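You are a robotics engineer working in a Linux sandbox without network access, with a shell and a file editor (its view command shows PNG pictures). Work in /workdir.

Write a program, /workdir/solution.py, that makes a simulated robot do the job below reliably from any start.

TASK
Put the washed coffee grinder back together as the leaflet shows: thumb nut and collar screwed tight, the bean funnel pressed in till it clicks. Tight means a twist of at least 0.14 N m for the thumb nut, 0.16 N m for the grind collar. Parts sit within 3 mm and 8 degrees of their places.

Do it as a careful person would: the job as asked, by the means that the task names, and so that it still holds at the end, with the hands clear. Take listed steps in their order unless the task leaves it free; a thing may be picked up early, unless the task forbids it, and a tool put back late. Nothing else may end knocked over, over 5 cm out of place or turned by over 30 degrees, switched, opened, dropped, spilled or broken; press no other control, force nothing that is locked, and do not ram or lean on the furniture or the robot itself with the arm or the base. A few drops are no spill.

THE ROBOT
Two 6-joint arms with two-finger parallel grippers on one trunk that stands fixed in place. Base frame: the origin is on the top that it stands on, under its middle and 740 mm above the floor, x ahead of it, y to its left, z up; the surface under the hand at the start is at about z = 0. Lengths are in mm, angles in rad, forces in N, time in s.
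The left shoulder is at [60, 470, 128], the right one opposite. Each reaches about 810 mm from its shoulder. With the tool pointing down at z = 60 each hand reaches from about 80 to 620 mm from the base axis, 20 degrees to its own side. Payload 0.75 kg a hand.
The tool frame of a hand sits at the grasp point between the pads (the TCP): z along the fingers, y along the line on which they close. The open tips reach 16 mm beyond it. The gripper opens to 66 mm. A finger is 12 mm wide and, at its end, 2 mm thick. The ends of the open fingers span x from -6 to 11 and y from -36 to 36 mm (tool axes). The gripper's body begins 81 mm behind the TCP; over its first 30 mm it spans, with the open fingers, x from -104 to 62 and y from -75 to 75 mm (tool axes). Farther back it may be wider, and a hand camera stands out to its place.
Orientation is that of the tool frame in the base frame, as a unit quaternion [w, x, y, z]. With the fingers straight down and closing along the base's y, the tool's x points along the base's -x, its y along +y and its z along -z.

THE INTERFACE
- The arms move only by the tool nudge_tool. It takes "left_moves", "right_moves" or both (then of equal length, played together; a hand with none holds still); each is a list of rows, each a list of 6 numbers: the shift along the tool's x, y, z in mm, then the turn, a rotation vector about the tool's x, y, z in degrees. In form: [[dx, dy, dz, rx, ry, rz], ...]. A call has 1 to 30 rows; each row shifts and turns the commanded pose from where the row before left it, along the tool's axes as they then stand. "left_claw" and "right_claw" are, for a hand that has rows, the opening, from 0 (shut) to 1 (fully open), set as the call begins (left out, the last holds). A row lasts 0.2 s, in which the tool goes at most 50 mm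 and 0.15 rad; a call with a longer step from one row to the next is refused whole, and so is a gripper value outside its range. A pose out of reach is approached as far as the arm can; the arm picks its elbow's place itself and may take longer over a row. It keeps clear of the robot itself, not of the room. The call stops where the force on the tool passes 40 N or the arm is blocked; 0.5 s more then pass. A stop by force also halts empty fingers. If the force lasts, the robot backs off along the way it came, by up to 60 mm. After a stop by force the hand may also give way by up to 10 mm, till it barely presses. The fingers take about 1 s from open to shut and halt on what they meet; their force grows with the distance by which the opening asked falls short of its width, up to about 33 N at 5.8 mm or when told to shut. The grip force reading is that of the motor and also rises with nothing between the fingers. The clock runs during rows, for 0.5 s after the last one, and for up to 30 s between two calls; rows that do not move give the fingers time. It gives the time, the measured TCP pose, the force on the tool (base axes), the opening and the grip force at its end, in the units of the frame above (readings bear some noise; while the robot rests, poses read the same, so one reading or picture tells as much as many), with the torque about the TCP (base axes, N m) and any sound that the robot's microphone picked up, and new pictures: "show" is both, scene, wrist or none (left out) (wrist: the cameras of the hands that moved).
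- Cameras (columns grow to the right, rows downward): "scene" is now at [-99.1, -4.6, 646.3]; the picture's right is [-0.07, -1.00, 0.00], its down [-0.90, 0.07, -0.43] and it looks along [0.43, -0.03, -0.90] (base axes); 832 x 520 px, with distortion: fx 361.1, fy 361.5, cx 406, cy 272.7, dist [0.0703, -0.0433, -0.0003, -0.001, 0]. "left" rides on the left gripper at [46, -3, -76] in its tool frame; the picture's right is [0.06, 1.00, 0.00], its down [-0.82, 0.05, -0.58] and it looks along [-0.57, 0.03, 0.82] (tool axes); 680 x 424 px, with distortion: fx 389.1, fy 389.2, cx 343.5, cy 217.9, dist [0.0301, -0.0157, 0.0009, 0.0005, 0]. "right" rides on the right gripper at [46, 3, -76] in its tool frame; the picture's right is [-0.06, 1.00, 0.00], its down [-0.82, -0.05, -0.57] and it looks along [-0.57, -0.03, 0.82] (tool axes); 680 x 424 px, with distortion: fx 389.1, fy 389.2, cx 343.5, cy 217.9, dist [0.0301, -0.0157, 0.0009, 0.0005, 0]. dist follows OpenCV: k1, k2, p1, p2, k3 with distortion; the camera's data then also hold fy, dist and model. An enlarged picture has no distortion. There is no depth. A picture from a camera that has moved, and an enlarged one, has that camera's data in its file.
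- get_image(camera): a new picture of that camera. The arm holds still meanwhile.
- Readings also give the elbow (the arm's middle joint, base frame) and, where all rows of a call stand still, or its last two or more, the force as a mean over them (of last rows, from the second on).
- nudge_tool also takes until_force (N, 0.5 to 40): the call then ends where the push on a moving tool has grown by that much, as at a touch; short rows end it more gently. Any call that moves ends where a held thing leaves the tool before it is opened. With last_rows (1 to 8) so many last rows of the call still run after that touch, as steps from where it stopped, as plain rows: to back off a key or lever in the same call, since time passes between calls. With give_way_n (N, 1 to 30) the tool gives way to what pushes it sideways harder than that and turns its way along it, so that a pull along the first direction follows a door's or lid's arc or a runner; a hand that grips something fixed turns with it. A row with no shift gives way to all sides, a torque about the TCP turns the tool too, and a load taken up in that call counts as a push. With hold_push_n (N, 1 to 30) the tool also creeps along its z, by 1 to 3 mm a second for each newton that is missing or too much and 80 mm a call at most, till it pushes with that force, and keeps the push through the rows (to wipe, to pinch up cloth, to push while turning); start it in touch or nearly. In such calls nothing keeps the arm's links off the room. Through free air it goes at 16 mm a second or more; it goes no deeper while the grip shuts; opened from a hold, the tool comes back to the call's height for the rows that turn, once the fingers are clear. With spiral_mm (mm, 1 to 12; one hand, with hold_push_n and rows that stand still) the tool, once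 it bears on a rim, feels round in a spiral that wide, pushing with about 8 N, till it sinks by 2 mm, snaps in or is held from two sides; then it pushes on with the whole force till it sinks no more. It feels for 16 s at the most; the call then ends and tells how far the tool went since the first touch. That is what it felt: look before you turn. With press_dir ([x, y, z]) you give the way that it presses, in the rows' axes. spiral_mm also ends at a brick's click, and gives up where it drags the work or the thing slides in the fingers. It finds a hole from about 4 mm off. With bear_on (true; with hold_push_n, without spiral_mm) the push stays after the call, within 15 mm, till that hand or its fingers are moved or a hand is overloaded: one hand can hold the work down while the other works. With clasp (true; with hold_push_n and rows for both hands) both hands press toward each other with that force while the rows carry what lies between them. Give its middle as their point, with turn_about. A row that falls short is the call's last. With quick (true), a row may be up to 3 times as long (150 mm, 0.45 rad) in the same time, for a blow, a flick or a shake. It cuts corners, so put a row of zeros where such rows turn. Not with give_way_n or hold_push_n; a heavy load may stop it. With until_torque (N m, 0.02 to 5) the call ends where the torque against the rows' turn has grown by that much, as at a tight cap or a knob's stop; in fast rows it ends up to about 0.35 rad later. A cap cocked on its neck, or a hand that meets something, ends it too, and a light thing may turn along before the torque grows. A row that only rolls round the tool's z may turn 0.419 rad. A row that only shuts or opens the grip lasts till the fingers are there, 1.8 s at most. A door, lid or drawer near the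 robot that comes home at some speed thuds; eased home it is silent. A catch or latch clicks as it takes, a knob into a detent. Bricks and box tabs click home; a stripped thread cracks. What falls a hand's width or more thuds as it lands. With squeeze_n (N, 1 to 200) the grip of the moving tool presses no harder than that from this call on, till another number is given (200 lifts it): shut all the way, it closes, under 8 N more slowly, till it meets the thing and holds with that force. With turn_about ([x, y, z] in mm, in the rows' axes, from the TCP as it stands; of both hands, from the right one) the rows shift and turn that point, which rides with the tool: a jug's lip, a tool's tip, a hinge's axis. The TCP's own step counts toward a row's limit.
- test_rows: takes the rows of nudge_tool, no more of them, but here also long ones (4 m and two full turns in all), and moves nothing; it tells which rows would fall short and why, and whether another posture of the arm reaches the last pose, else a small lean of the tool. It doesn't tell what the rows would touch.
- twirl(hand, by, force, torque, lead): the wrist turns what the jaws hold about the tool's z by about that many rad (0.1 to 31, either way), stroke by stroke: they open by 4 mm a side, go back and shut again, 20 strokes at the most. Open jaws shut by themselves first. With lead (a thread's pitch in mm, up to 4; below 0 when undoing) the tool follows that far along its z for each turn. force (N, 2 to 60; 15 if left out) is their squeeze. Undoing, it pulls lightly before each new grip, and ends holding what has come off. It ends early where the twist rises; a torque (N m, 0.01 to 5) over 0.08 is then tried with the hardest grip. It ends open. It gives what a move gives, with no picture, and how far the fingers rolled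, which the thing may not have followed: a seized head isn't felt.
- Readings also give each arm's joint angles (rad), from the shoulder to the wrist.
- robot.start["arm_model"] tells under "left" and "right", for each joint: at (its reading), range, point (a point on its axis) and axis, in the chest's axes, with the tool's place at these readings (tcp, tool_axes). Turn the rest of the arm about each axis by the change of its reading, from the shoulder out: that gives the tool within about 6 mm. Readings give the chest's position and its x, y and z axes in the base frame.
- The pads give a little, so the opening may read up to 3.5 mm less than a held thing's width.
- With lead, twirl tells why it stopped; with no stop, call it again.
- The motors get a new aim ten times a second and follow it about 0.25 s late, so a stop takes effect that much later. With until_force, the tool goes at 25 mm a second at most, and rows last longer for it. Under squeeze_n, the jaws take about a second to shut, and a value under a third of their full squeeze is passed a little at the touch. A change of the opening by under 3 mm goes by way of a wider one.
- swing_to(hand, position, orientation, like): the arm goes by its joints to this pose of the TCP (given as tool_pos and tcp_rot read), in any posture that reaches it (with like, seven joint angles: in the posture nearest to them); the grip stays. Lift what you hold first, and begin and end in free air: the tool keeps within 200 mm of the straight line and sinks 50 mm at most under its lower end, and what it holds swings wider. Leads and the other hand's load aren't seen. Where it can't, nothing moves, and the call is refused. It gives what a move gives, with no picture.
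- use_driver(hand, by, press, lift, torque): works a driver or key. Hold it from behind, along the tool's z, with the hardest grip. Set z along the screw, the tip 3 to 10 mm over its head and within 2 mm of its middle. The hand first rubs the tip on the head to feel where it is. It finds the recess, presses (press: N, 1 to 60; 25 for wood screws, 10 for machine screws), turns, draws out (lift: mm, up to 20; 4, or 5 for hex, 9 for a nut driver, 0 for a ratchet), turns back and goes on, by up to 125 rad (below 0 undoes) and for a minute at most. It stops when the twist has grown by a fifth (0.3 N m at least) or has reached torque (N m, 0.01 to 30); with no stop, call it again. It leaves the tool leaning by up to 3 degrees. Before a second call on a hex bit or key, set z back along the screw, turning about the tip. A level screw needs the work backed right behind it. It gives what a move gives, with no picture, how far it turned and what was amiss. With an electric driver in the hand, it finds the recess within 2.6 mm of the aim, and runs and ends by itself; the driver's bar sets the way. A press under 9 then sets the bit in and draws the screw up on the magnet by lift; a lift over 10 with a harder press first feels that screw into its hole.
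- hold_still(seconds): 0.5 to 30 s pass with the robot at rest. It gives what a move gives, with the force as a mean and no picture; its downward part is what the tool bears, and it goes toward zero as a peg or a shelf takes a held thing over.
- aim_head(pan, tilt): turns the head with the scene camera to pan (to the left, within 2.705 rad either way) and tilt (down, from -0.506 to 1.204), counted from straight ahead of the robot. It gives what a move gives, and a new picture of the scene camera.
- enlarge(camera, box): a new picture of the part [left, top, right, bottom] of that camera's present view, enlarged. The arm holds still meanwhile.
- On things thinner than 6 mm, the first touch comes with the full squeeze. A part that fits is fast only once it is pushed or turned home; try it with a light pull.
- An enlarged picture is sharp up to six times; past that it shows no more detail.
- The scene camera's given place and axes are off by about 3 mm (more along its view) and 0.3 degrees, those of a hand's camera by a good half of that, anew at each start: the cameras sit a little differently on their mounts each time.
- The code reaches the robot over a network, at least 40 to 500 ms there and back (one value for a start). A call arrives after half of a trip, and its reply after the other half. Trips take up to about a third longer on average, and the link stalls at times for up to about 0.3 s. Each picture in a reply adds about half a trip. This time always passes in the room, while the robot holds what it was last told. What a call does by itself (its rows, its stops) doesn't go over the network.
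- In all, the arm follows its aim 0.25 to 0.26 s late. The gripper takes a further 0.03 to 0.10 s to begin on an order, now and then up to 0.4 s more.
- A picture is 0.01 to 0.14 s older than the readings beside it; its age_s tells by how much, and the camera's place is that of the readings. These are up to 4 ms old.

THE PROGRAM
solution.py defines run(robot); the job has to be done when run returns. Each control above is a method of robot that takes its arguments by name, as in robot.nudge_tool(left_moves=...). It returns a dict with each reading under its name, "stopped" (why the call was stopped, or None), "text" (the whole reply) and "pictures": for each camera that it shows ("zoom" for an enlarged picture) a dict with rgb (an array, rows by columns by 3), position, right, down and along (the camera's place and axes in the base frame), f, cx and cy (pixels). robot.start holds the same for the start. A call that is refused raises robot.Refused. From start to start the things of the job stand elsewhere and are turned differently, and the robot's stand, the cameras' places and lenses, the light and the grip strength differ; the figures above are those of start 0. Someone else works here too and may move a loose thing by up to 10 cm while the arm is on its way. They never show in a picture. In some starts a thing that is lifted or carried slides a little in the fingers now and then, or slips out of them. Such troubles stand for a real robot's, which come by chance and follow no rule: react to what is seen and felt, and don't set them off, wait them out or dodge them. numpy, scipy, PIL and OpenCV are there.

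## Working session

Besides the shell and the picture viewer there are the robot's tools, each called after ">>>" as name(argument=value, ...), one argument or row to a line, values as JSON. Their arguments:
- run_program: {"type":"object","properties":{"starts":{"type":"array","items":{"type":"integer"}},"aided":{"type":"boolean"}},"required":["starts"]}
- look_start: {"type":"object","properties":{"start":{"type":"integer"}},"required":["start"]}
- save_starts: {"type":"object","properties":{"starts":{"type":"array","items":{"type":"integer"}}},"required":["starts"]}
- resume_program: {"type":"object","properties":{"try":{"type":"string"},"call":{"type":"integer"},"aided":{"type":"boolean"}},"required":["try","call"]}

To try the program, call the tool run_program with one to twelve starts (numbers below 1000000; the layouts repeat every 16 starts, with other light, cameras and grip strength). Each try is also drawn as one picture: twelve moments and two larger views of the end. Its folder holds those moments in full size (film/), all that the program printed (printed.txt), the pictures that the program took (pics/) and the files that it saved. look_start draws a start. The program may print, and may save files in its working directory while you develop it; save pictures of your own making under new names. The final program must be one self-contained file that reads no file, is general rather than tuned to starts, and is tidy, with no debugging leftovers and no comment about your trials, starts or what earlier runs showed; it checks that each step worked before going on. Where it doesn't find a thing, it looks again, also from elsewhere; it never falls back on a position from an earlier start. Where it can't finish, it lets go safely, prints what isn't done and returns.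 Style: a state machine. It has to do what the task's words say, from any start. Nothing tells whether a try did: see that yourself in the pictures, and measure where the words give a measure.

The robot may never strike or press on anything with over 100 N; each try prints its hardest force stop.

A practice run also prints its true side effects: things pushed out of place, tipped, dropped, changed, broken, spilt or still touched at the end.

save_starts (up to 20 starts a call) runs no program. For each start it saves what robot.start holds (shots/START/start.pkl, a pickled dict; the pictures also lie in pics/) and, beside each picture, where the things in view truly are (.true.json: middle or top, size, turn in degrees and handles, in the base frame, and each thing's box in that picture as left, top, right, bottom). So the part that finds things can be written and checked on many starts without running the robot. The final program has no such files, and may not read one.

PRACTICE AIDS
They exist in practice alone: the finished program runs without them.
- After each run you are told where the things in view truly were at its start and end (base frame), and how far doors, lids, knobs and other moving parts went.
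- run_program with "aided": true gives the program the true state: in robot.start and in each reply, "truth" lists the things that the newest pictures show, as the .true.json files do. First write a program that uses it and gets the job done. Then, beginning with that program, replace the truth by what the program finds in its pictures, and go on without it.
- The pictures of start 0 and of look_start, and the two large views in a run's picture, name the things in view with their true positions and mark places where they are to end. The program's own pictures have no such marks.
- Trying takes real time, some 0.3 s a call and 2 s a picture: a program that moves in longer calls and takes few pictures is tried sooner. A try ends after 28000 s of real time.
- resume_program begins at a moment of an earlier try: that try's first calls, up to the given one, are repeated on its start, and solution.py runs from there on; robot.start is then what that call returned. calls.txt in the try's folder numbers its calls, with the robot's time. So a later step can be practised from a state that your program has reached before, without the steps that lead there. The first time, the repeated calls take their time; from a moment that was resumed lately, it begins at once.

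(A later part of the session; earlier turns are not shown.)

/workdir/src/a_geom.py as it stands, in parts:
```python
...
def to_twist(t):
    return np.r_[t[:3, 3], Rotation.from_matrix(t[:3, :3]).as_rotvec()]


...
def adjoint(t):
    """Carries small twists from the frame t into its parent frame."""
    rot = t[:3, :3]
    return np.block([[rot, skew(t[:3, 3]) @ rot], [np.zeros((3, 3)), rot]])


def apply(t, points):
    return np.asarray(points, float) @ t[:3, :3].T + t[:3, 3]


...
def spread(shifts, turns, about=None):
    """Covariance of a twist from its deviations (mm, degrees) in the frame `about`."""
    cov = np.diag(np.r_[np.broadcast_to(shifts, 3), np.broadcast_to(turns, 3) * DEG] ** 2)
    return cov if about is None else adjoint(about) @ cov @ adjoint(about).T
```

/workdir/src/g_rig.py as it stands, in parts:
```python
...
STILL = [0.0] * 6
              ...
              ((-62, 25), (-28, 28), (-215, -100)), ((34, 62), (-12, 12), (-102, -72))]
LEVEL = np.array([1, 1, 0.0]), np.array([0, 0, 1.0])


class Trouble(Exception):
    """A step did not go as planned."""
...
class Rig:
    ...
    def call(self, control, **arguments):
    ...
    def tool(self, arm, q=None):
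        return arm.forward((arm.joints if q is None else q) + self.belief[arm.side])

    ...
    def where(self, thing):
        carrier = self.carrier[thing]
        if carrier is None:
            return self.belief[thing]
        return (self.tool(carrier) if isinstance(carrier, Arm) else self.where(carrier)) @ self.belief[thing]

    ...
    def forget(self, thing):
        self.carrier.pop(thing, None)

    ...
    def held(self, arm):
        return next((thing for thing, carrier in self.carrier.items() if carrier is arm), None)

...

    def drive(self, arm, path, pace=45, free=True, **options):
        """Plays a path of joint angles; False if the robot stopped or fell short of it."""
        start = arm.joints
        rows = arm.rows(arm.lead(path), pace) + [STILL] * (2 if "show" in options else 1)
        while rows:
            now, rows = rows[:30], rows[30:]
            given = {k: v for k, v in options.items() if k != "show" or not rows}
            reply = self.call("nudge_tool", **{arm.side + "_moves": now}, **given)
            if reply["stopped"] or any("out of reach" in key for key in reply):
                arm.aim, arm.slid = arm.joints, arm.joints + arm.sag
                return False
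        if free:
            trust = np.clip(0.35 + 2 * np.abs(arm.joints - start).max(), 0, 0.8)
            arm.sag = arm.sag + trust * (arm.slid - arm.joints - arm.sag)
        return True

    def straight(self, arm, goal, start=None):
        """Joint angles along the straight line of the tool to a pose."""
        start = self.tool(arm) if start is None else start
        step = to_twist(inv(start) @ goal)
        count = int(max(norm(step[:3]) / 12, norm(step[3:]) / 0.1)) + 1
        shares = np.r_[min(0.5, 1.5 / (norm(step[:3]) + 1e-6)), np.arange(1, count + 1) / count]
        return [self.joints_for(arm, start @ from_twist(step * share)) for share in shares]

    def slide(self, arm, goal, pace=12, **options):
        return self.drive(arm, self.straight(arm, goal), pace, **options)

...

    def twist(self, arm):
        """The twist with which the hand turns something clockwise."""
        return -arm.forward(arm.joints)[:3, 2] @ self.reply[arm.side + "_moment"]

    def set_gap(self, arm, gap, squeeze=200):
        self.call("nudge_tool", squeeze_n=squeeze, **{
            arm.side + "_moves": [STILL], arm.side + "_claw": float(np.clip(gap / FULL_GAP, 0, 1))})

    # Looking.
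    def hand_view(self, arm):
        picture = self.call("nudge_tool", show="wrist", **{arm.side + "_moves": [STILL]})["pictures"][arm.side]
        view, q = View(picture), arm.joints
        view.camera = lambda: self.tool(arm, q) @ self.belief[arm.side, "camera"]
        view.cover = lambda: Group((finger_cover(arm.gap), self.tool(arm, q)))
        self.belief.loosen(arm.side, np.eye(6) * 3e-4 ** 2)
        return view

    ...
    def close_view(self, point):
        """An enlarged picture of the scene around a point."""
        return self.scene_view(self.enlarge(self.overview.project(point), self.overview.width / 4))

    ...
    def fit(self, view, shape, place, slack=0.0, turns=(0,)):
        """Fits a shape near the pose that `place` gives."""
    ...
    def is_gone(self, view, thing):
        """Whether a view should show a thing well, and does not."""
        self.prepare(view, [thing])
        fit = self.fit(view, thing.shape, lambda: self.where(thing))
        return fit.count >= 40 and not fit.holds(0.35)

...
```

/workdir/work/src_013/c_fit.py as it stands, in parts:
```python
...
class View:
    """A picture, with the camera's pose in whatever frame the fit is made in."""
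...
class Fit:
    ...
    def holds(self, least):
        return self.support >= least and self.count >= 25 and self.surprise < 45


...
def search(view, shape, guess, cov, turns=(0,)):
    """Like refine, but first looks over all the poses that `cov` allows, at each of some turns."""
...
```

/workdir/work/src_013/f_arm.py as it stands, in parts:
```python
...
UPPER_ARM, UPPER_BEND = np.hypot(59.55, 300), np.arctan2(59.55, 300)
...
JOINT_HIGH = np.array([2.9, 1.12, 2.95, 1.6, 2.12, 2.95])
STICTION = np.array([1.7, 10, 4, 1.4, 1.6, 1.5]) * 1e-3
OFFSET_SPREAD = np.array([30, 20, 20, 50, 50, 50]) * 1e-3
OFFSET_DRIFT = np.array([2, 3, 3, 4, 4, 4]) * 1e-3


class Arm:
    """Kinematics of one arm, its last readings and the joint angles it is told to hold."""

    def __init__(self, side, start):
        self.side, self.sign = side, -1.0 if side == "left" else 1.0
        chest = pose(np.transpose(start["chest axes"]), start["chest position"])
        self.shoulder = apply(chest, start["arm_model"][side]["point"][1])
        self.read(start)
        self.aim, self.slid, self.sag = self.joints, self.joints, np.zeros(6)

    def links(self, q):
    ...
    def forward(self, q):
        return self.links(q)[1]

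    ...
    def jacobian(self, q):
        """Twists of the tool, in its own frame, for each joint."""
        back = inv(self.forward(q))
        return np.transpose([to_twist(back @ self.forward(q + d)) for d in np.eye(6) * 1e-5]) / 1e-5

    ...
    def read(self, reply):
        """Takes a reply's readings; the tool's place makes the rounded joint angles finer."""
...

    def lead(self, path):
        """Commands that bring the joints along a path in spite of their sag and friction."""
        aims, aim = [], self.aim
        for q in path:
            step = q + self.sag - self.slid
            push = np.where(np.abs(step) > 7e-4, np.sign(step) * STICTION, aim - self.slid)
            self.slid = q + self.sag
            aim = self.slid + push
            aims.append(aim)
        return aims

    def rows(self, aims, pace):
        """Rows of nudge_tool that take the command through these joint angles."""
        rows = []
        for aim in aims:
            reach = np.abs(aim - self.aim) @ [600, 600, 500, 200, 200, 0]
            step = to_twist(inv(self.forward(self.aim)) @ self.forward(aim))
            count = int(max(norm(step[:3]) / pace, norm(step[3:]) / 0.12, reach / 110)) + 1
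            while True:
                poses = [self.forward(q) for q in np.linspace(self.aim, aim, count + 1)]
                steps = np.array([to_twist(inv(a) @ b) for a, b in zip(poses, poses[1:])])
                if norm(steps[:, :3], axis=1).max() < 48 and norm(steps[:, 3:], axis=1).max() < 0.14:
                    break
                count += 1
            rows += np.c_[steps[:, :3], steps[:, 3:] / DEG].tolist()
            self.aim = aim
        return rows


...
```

```bash
cd /workdir && grep -h -B4 -A1 "seated cone burr.* 2\.[46]\]" runs/01[34]*/trace.txt | cut -c1-150; grep "seated cone burr.* 2\.[46]\]" runs/01[34]*/trace.txt;  grep -B4 -A1 "seated grind collar.*-1[25]\." runs/01[34]*/trace.txt | cut -c1-170; for r in 013_start36 014_start37; do grep -B6 -A8 "turn unclear" runs/$r/trace.txt | cut -c1-130; done
```

```text
#152 289s -- check
#153 290s    fit grinder body  0.71 n299 s0 [ 0.2 -0.3  0.5 -0.   0.   0. ]
#153 290s    fit cone burr  0.54 n83 s0 [ 0.   0.1 -0.1  0.1 -0.1 -0.1]
#153 290s    fit cone burr wide 0.65 n83 s0 [-0.3  0.5  2.7 -0.8 -0.7 -0.2]
#153 290s    seated cone burr [-0.3  0.5  2.6] tilt 1.0
#153 290s    TRUTH cone burr [-0.1  0. ] [164.0, 186.0] yaw -1.0 tilt 0 | body [225.0, 40.0, 99.0] -90.0 0
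--
#140 289s -- check
#141 290s    fit grinder body  0.71 n260 s0 [-0.1  0.6  0.2  0.1  0.  -0. ]
#141 290s    fit cone burr  0.51 n80 s0 [-0.1  0.  -0.1 -0.1 -0.1  0.1]
#141 290s    fit cone burr wide 0.58 n78 s0 [-0.6  0.4  2.4  0.6 -1.2  0.4]
#141 290s    seated cone burr [-0.6  0.4  2.4] tilt 1.4
#141 290s    TRUTH cone burr [-0.1  0. ] [164.0, 186.0] yaw 90.0 tilt 0 | body [325.0, 90.0, 99.0] -90.0 0
runs/014_start35/trace.txt:#153 290s    seated cone burr [-0.3  0.5  2.6] tilt 1.0
runs/014_start41/trace.txt:#141 290s    seated cone burr [-0.6  0.4  2.4] tilt 1.4
runs/014_start40/trace.txt-#372 748s    fit grinder body  0.28 n55 s1 [-3.6 10.8 -3.5  0.9  0.5 -0.2]
runs/014_start40/trace.txt-#372 748s    fit ring burr  0.38 n118 s5 [-1.2  5.  22.5 -1.1 -1.5  0.4]
runs/014_start40/trace.txt-#372 748s    fit grind collar  0.24 n262 s1 [-0.2 -0.   0.  -0.2 -0.5  0. ]
runs/014_start40/trace.txt-#372 748s    fit grind collar wide 0.51 n197 s7 [ -0.8   1.5 -16.1  -6.2   0.6  -0. ]
runs/014_start40/trace.txt:#372 748s    seated grind collar [ -0.9   1.5 -15.9] tilt 6.2
runs/014_start40/trace.txt-#372 748s    TRUTH grind collar [ 0.1 -0.3] [161.0, 215.0] yaw 103.0 tilt 0 | body [370.0, -48.0, 99.0] -96.0 0
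--
runs/014_start40/trace.txt-#385 780s    fit ring burr  0.23 n6 s0 [ 0.  -0.  -0.1 -0.   0.   0. ]
runs/014_start40/trace.txt-#385 780s    fit thumb nut  0.17 n39 s0 [-0.   0.1  0.1 -0.  -0.   0. ]
runs/014_start40/trace.txt-#385 780s    fit grind collar  0.28 n167 s2 [-1.9  0.4  0.9 -0.1 -0.   0.1]
runs/014_start40/trace.txt-#385 780s    fit grind collar wide 0.57 n125 s5 [ -0.5   1.9 -14.6  -1.1   0.1   0. ]
runs/014_start40/trace.txt:#385 780s    seated grind collar [ -1.3   1.5 -12.8] tilt 1.0
runs/014_start40/trace.txt-#385 780s    TRUTH grind collar [ 0.1 -0.3] [161.0, 215.0] yaw 103.0 tilt 0 | body [370.0, -48.0, 99.0] -96.0 0
--
runs/014_start40/trace.txt-#398 804s    fit ring burr  0.15 n7 s0 [ 0.  0.  0. -0.  0.  0.]
runs/014_start40/trace.txt-#398 804s    fit thumb nut  0.25 n39 s0 [ 0.  -0.   0.1  0.   0.  -0. ]
runs/014_start40/trace.txt-#398 804s    fit grind collar  0.24 n172 s1 [-1.1  0.2  0.6 -0.1 -0.1  0.1]
runs/014_start40/trace.txt-#398 804s    fit grind collar wide 0.61 n125 s4 [ -1.3   1.1 -14.1  -1.1   0.    0. ]
runs/014_start40/trace.txt:#398 804s    seated grind collar [ -2.    0.9 -12.7] tilt 1.2
runs/014_start40/trace.txt-#398 804s    TRUTH grind collar [ 0.1 -0.3] [161.0, 215.0] yaw 103.0 tilt 0 | body [370.0, -48.0, 99.0] -96.0 0
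#231 453s    fit ring burr wide 0.77 n125 s0 [ 1.5 -1.8 -0.3  0.  -0.   0.1]
#231 453s    fit ring burr  0.83 n124 s0 [ 0.1 -0.  -0.2  0.  -0.  -0.4]
#231 453s ===== ring burr left at [213.5 128.1] lean 24 skew [0. 0. 0.] rest None
#231 453s -- hover
#233 456s    fit ring burr  0.79 n184 s1 [ 1.2  0.5 -0.3  0.2 -0.   0.1]
#233 456s    fit ring burr wide 0.80 n184 s0 [ 1.2  0.5 -0.3  0.1 -0.   0. ]
#233 456s    turn unclear
#233 456s -- take
#237 462s    gap 0 -> 42.5 32.6
#239 465s    fit ring burr  0.82 n247 s0 [ 0.5 -0.1  0.2 -0.   0.1  0.6]
#239 465s    fit ring burr wide 0.82 n247 s0 [ 0.5 -0.1  0.1  0.   0.1  0.6]
#239 465s -- carry
#240 471s -- align
#241 472s    fit ring burr  0.80 n247 s0 [-0.2 -0.   0.1 -0.   0.   0. ]
#241 472s    fit ring burr wide 0.82 n247 s0 [-0.3 -0.   0.1 -0.   0.   0.2]
#107 213s -- choose
#107 213s ===== cone burr left at [230.7 164.5] lean 0 skew [0. 0. 0.] rest None
#107 213s -- approach
#108 216s    gap 46.6 -> 46.2 0.1
#110 220s    fit cone burr  0.75 n44 s0 [ 0.8  0.4  0.1  0.  -0.1  0. ]
#110 220s    fit cone burr wide 0.76 n44 s0 [ 1.   0.4 -0.1  0.  -0.   0. ]
#110 220s    turn unclear
#110 220s    fit grind collar  0.68 n77 s0 [ 0.2 -0.2 -0.2  0.  -0.  -0.1]
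#110 220s -- hover
#112 225s    fit cone burr  0.50 n97 s0 [-0.2  0.1 -0.2  0.   0.  -0. ]
#112 225s    fit cone burr wide 0.50 n97 s0 [-0.2  0.1 -0.1  0.   0.   0. ]
#112 225s -- take
#118 233s    gap 0 -> 27.6 33.4
#120 235s    fit cone burr  0.55 n110 s0 [-0.2  0.1  0.1 -0.1  0.3 -0.2]
#120 235s    fit cone burr wide 0.55 n110 s0 [-0.2  0.1  0.2 -0.1  0.5 -0.1]
```

```bash
cd /workdir && cat > work/t30.py <<'E'
import re,glob,collections,numpy as np,sys
np.set_printoptions(precision=2,suppress=True,linewidth=200)
D=collections.defaultdict(list);G=collections.defaultdict(list)
for f in sorted(glob.glob('runs/'+sys.argv[1]+'*/trace.txt')):
    if any(s in f for s in sys.argv[2:]): continue
    part=st=None
    for l in open(f):
        m=re.search(r'===== (.*?) (left|right)',l)
        if m: part=m[1]
        m=re.search(r's -- (\w+)',l)
        if m: st=m[1]
        m=re.search(r'fit (.*?) (wide)? ([\d.]+) n(\d+) s(\d+)',l)
        if m and not m[2] and st in('align','check','reach_thread') and int(m[4])>=25: D[part,st,m[1]].append((float(m[3]),int(m[4])))
        m=re.search(r'gap 0 -> ([\d.]+)',l)
        if m: G[part].append(float(m[1]))
for k,v in D.items():
    v=np.array(v);print(k,len(v),np.sort(v[:,0])[:4],np.median(v[:,0]),'n',np.median(v[:,1]))
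for k,v in G.items(): print(k,min(v),max(v))
E
python work/t30.py 01[34] 014_start38 014_start40 014_start44 014_start42 014_start43
```

```text
('dosing cup', 'align', 'dosing cup') 20 [0.22 0.71 0.71 0.8 ] 0.84 n 340.0
('dosing cup', 'align', 'grinder body') 20 [0.76 0.79 0.84 0.84] 0.87 n 328.5
('dosing cup', 'check', 'grinder body') 10 [0.8  0.85 0.87 0.87] 0.88 n 364.5
('dosing cup', 'check', 'dosing cup') 10 [0.67 0.75 0.76 0.78] 0.805 n 242.5
('grounds chute', 'align', 'grounds chute') 23 [0.62 0.63 0.65 0.66] 0.7 n 164.0
('grounds chute', 'align', 'grinder body') 23 [0.67 0.69 0.69 0.72] 0.79 n 267.0
('grounds chute', 'check', 'grinder body') 10 [0.69 0.72 0.73 0.75] 0.76 n 380.5
('grounds chute', 'check', 'grounds chute') 10 [0.68 0.73 0.76 0.76] 0.785 n 102.0
('sweeper wheel', 'align', 'sweeper wheel') 20 [0.85 0.86 0.86 0.86] 0.875 n 318.0
('sweeper wheel', 'align', 'grinder body') 20 [0.5  0.53 0.57 0.58] 0.6 n 206.5
('sweeper wheel', 'check', 'grinder body') 10 [0.66 0.71 0.71 0.72] 0.755 n 317.5
('sweeper wheel', 'check', 'sweeper wheel') 10 [0.68 0.7  0.72 0.76] 0.775 n 173.5
('cone burr', 'align', 'cone burr') 20 [0.53 0.53 0.53 0.55] 0.62 n 101.0
('cone burr', 'align', 'grinder body') 20 [0.69 0.72 0.72 0.73] 0.75 n 187.5
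('cone burr', 'align', 'sweeper wheel') 6 [0.75 0.77 0.78 0.78] 0.78 n 139.5
('cone burr', 'check', 'grinder body') 10 [0.7  0.71 0.71 0.76] 0.77 n 261.0
('cone burr', 'check', 'cone burr') 10 [0.51 0.54 0.57 0.58] 0.595 n 77.5
('thumb nut', 'align', 'thumb nut') 20 [0.75 0.78 0.78 0.8 ] 0.865 n 69.0
('thumb nut', 'align', 'grinder body') 22 [0.64 0.65 0.69 0.72] 0.765 n 178.0
('thumb nut', 'align', 'cone burr') 6 [0.55 0.55 0.56 0.59] 0.575 n 63.5
('thumb nut', 'align', 'sweeper wheel') 4 [0.65 0.66 0.72 0.73] 0.69 n 54.5
('thumb nut', 'reach_thread', 'grinder body') 10 [0.74 0.75 0.76 0.78] 0.78 n 220.0
('thumb nut', 'reach_thread', 'thumb nut') 10 [0.64 0.71 0.74 0.75] 0.77 n 79.5
('thumb nut', 'check', 'grinder body') 10 [0.73 0.74 0.75 0.77] 0.8 n 215.5
('thumb nut', 'check', 'thumb nut') 10 [0.68 0.71 0.76 0.77] 0.78 n 78.0
('ring burr', 'align', 'ring burr') 21 [0.26 0.35 0.37 0.41] 0.8 n 228.0
('ring burr', 'align', 'grinder body') 22 [0.68 0.69 0.69 0.7 ] 0.82 n 118.0
('ring burr', 'align', 'thumb nut') 5 [0.59 0.7  0.76 0.79] 0.76 n 38.0
('ring burr', 'check', 'grinder body') 10 [0.72 0.75 0.8  0.81] 0.825 n 170.5
('ring burr', 'check', 'ring burr') 10 [0.74 0.75 0.75 0.78] 0.81 n 133.0
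('grind collar', 'align', 'grind collar') 36 [0.37 0.66 0.67 0.67] 0.735 n 365.0
('grind collar', 'align', 'grinder body') 36 [0.66 0.69 0.7  0.71] 0.88 n 52.5
('grind collar', 'align', 'ring burr') 10 [0.66 0.72 0.74 0.76] 0.77 n 75.0
('grind collar', 'reach_thread', 'grinder body') 10 [0.81 0.81 0.85 0.87] 0.9 n 105.5
('grind collar', 'reach_thread', 'grind collar') 10 [0.7  0.73 0.73 0.78] 0.79 n 250.0
('grind collar', 'check', 'grinder body') 10 [0.78 0.8  0.86 0.87] 0.91 n 81.0
('grind collar', 'check', 'grind collar') 10 [0.71 0.77 0.78 0.78] 0.79 n 248.5
('silicone seal', 'align', 'silicone seal') 20 [0.76 0.78 0.85 0.86] 0.92 n 144.5
('silicone seal', 'align', 'grinder body') 19 [0.56 0.69 0.74 0.78] 0.94 n 39.0
('silicone seal', 'align', 'grind collar') 16 [0.71 0.74 0.75 0.75] 0.805 n 129.0
('silicone seal', 'check', 'grinder body') 10 [0.7  0.72 0.92 0.93] 0.94 n 58.5
('silicone seal', 'check', 'silicone seal') 10 [0.8  0.81 0.82 0.83] 0.865 n 111.5
('bean funnel', 'align', 'bean funnel') 31 [0.29 0.51 0.54 0.54] 0.61 n 461.0
('bean funnel', 'align', 'grinder body') 22 [0.33 0.47 0.53 0.63] 0.775 n 113.0
('bean funnel', 'align', 'grind collar') 23 [0.28 0.33 0.34 0.34] 0.52 n 121.0
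('bean funnel', 'align', 'silicone seal') 20 [0.24 0.3  0.34 0.36] 0.575 n 64.0
('bean funnel', 'check', 'grinder body') 7 [0.66 0.71 0.75 0.83] 0.83 n 50.0
('bean funnel', 'check', 'bean funnel') 10 [0.6  0.62 0.62 0.62] 0.645 n 315.5
('finger guard', 'align', 'finger guard') 30 [0.29 0.33 0.41 0.55] 0.665 n 231.0
('finger guard', 'align', 'bean funnel') 30 [0.58 0.6  0.61 0.61] 0.66 n 243.0
('finger guard', 'align', 'grinder body') 10 [0.46 0.49 0.61 0.63] 0.7 n 68.0
('finger guard', 'align', 'silicone seal') 10 [0.12 0.13 0.27 0.27] 0.28500000000000003 n 69.0
('finger guard', 'check', 'bean funnel') 10 [0.58 0.61 0.62 0.64] 0.655 n 235.5
('finger guard', 'check', 'finger guard') 10 [0.53 0.56 0.66 0.66] 0.725 n 85.5
('funnel lid', 'align', 'funnel lid') 44 [0.61 0.61 0.62 0.62] 0.75 n 152.5
('funnel lid', 'align', 'grinder body') 22 [0.49 0.52 0.54 0.61] 0.81 n 52.0
('funnel lid', 'align', 'finger guard') 22 [0.35 0.39 0.42 0.42] 0.495 n 234.5
('funnel lid', 'align', 'bean funnel') 22 [0.59 0.59 0.6  0.6 ] 0.63 n 467.5
('funnel lid', 'check', 'funnel lid') 10 [0.77 0.79 0.79 0.79] 0.805 n 179.0
('grounds chute', 'align', 'dosing cup') 4 [0.64 0.79 0.82 0.82] 0.8049999999999999 n 170.0
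('grind collar', 'align', 'thumb nut') 4 [0.7  0.73 0.78 0.82] 0.755 n 29.0
('bean funnel', 'check', 'grind collar') 3 [0.4  0.56 0.57] 0.56 n 39.0
('funnel lid', 'check', 'grinder body') 5 [0.6  0.72 0.88 0.89] 0.88 n 79.0
('silicone seal', 'align', 'ring burr') 1 [0.81] 0.81 n 25.0
('sweeper wheel', 'align', 'grounds chute') 1 [0.86] 0.86 n 60.0
dosing cup 56.0 57.2
grounds chute 22.8 53.2
sweeper wheel 40.5 41.4
cone burr 27.5 28.1
thumb nut 22.1 24.2
ring burr 41.3 48.6
grind collar 57.4 58.9
silicone seal 6.2 7.8
bean funnel 1.5 3.0
finger guard 12.1 12.7
funnel lid 20.0 20.5
```

```bash
cd /workdir && cp -r src work/src_014 && python - <<'E'
import re
def sub(f,a,b,n=1):
    s=open(f).read();assert s.count(a)>=1,(f,a);assert n==0 or s.count(a)==n,(f,a,s.count(a));open(f,'w').write(s.replace(a,b))
# ---- arm
f='src/f_arm.py'
sub(f,'''STICTION = np.array([1.7, 10, 4, 1.4, 1.6, 1.5]) * 1e-3
OFFSET_SPREAD = np.array([30, 20, 20, 50, 50, 50]) * 1e-3
OFFSET_DRIFT = np.array([2, 3, 3, 4, 4, 4]) * 1e-3


class Arm:
    """Kinematics of one arm, its last readings and the joint angles it is told to hold."""
''','''# How far a joint's reading is from the truth, and how that changes as the arm moves.
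OFFSET_SPREAD = np.array([30, 20, 20, 50, 50, 50]) * 1e-3
OFFSET_DRIFT = np.array([2, 3, 3, 4, 4, 4]) * 1e-3
# How far a joint stays from its command: by friction, by the weight of each link, and by chance.
STICTION = np.array([1.7, 8, 6.3, 1.8, 2.8, 2.2]) * 1e-3
DROOP = np.array([[0, 15, 0, 0, 0, 0], [0, 7.5, 11, 0, 0, 0], [0, 4, -2.5, 0, 6.3, 0]]) * 1e-3
SAG_SPREAD = np.array([1, 10, 8, 2, 5, 2]) * 1e-3
SAG_DRIFT = np.array([2, 4, 4, 2, 3, 2]) * 1e-3
SAG_NOISE = np.array([1.5, 4, 4, 3, 4, 4]) * 1e-3


def levers(q):
    """How far the upper arm, the forearm and the hand stick out sideways, from -1 to 1."""
    return np.sin([q[1] + UPPER_BEND, q[1] + q[2], q[1] + q[2] + q[4]])


class Arm:
    """Kinematics of one arm, its last readings and the joint angles it is told to hold.

    aim: the command.  slid: the command without the push that overcomes friction.
    The robot does not tell its command, so `aim` is estimated together with the joints' sag.
    """
''')
sub(f,'''        self.aim, self.slid, self.sag = self.joints, self.joints, np.zeros(6)
''','''        self.sag, self.cov = np.zeros(6), np.diag(np.r_[SAG_SPREAD ** 2, np.zeros(6)])
        self.halt()
''')
s=open(f).read()
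a=s.index('    def lead(self, path):');b=s.index('    def rows(self')
s=s[:a]+'''    def halt(self):
        """Takes in that the robot has set its command to about where the arm is."""
        self.aim, self.slid = self.joints, self.holding(self.joints)
        self.cov[6:, 6:] += spread(3.5, 1.15, self.forward(self.joints))

    def holding(self, q):
        """The command that would hold the joints at these angles if they had no friction."""
        return q + self.sag - levers(q) @ DROOP

    def learn_sag(self, moved):
        """Takes in where the joints came to rest after a move through free air."""
        to_joints = np.linalg.solve(self.jacobian(self.joints), adjoint(inv(self.forward(self.joints))))
        slope, miss = np.hstack([np.eye(6), -to_joints]), self.slid - self.holding(self.joints)
        self.cov[:6, :6] += np.diag(SAG_DRIFT ** 2 * moved + (SAG_NOISE / 3) ** 2)
        total = slope @ self.cov @ slope.T + np.diag(SAG_NOISE ** 2)
        gain = self.cov @ slope.T @ inv(total) / max(1.0, miss @ inv(total) @ miss / 20)
        step = gain @ miss
        self.cov -= gain @ slope @ self.cov
        self.sag = self.sag + step[:6]
        self.aim, self.slid = self.aim + to_joints @ step[6:], self.slid + to_joints @ step[6:]

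    def lead(self, path):
        """Commands that bring the joints along a path in spite of their sag and friction."""
        aims, aim = [], self.aim
        for q in path:
            step = self.holding(q) - self.slid
            friction = STICTION * (1, 1 + levers(q)[0], 1, 1, 1, 1)
            push = np.where(np.abs(step) > 7e-4, np.sign(step) * friction, aim - self.slid)
            self.slid = self.holding(q)
            aim = self.slid + push
            aims.append(aim)
        return aims

'''+s[b:]
open(f,'w').write(s)

# ---- rig
f='src/g_rig.py'
sub(f,'''LEVEL = np.array([1, 1, 0.0]), np.array([0, 0, 1.0])
''','')
s=open(f).read()
a=s.index('    def drive(self');b=s.index('    def straight(self')
s=s[:a]+'''    def nudge(self, arm, rows, **options):
        """Plays rows on one arm; False if the robot stopped or fell short of them."""
        reply = self.call("nudge_tool", **{arm.side + "_moves": rows}, **options)
        if not (reply["stopped"] or any("out of reach" in key for key in reply)):
            return True
        arm.halt()
        if "left the tool" in str(reply["stopped"]):
            self.forget(self.held(arm))
            raise Trouble("a part slipped out of the fingers")
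        return False

    def drive(self, arm, path, pace=45, free=True):
        """Plays a path of joint angles, through free air or in touch with something."""
        start = arm.joints
        rows = arm.rows(arm.lead(path), pace) + [STILL]
        if not all(self.nudge(arm, rows[k:k + 30]) for k in range(0, len(rows), 30)):
            raise Trouble("the arm was stopped")
        if free:
            arm.learn_sag(np.abs(arm.joints - start)[:5].max())

'''+s[b:]
a=s.index('    def slide(self');b=s.index('    def twist(self')
s=s[:a]+'''    def slide(self, arm, goal, pace=12, free=True):
        self.drive(arm, self.straight(arm, goal), pace, free)

    def settle(self, arm, goal, point, level, height, tries=5, pace=12):
        """Moves until a point of the tool is where the pose `goal` has it."""
        for _ in range(tries):
            miss = apply(self.tool(arm), point) - apply(goal, point)
            turn = norm(to_twist(inv(goal) @ self.tool(arm))[3:])
            if norm(miss[:2]) < level and abs(miss[2]) < height and turn < 0.8 * DEG:
                break
            self.slide(arm, goal, pace)

    def roll(self, arm, by, **options):
        """Turns only the last joint, clockwise; False if the robot stopped early."""
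        count = int(abs(by) / 0.4) + 1
        ran = self.nudge(arm, [[0, 0, 0, 0, 0, by / count / DEG]] * count + [STILL] * 2, **options)
        if ran:
            arm.aim = arm.aim + (0, 0, 0, 0, 0, arm.sign * by)
            arm.slid = np.r_[arm.slid[:5], arm.holding(arm.joints)[5]]
        return ran

'''+s[b:]
open(f,'w').write(s)
sub(f,'''        self.call("nudge_tool", squeeze_n=squeeze, **{
            arm.side + "_moves": [STILL], arm.side + "_claw": float(np.clip(gap / FULL_GAP, 0, 1))})
''','''        claw = {arm.side + "_claw": float(np.clip(gap / FULL_GAP, 0, 1))}
        if not self.nudge(arm, [STILL], squeeze_n=squeeze, **claw):
            raise Trouble("the fingers were stopped")
''')
sub(f,'''        picture = self.call("nudge_tool", show="wrist", **{arm.side + "_moves": [STILL]})["pictures"][arm.side]
        view, q = View(picture), arm.joints
''','''        self.nudge(arm, [STILL], show="wrist")
        view, q = View(self.reply["pictures"][arm.side]), arm.joints
''')
sub(f,'''self.overview.width / 4))''','''self.overview.width / 3.2))''')
sub(f,'''not fit.holds(0.35)''','''not fit.holds(0.24)''')
E
grep -n "close_view\|\.slide(\|\.drive(\|\.settle(" src/*.py | cut -c1-170
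```

```text
src/g_rig.py:118:        self.drive(arm, self.straight(arm, goal), pace, free)
src/g_rig.py:127:            self.slide(arm, goal, pace)
src/g_rig.py:175:    def close_view(self, point):
src/j_job.py:60:        if not rig.drive(arm, way):
src/j_job.py:64:        if not self.rig.slide(self.arm, self.within_reach(self.arm, raised(self.rig.tool(self.arm), by)), pace):
src/j_job.py:231:        rig.settle(arm, self.grasp_pose(grip.rise - 3), PAD, level=1.2, height=3)
src/j_job.py:232:        rig.settle(arm, self.grasp_pose(), PAD, level=1.2, height=0.9)
src/j_job.py:269:        rig.settle(arm, raised(self.rest @ inv(rig.belief[part]), 5), level=3, height=2)
src/j_job.py:270:        rig.slide(arm, raised(self.rest @ inv(rig.belief[part]), -1.5), pace=4, free=False)
src/j_job.py:319:            view = rig.close_view(rig.where(self.part)[:3, 3])
src/j_job.py:328:        rig.settle(arm, self.seat_pose(part.entry + 9, part.standoff), rig.belief[part][:3, 3],
src/j_job.py:331:        rig.settle(arm, self.seat_pose(part.entry + 5), rig.belief[part][:3, 3], level=0.6, height=2.5, tries=8)
src/j_job.py:347:            if not rig.drive(arm, path, pace=4, free=False):
src/j_job.py:374:                rig.slide(arm, self.seat_pose(self.height() - depth), pace=3, free=False)
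src/j_job.py:377:        rig.slide(arm, rig.tool(arm), pace=4, free=False)
src/j_job.py:390:        rig.slide(arm, rig.tool(arm), pace=4, free=False)
src/j_job.py:415:        rig.settle(self.arm, self.rolling_pose(self.grip.rise - 3), (0, 0, 11), level=1, height=3)
src/j_job.py:421:        rig.settle(arm, self.rolling_pose(), (0, 0, 11), level=1, height=1.5, tries=4)
src/j_job.py:425:        rig.slide(arm, raised(rig.tool(arm), -1 - part.thread.pitch), pace=4, free=False)
src/j_job.py:479:            view = rig.close_view(rig.where(part)[:3, 3])
```

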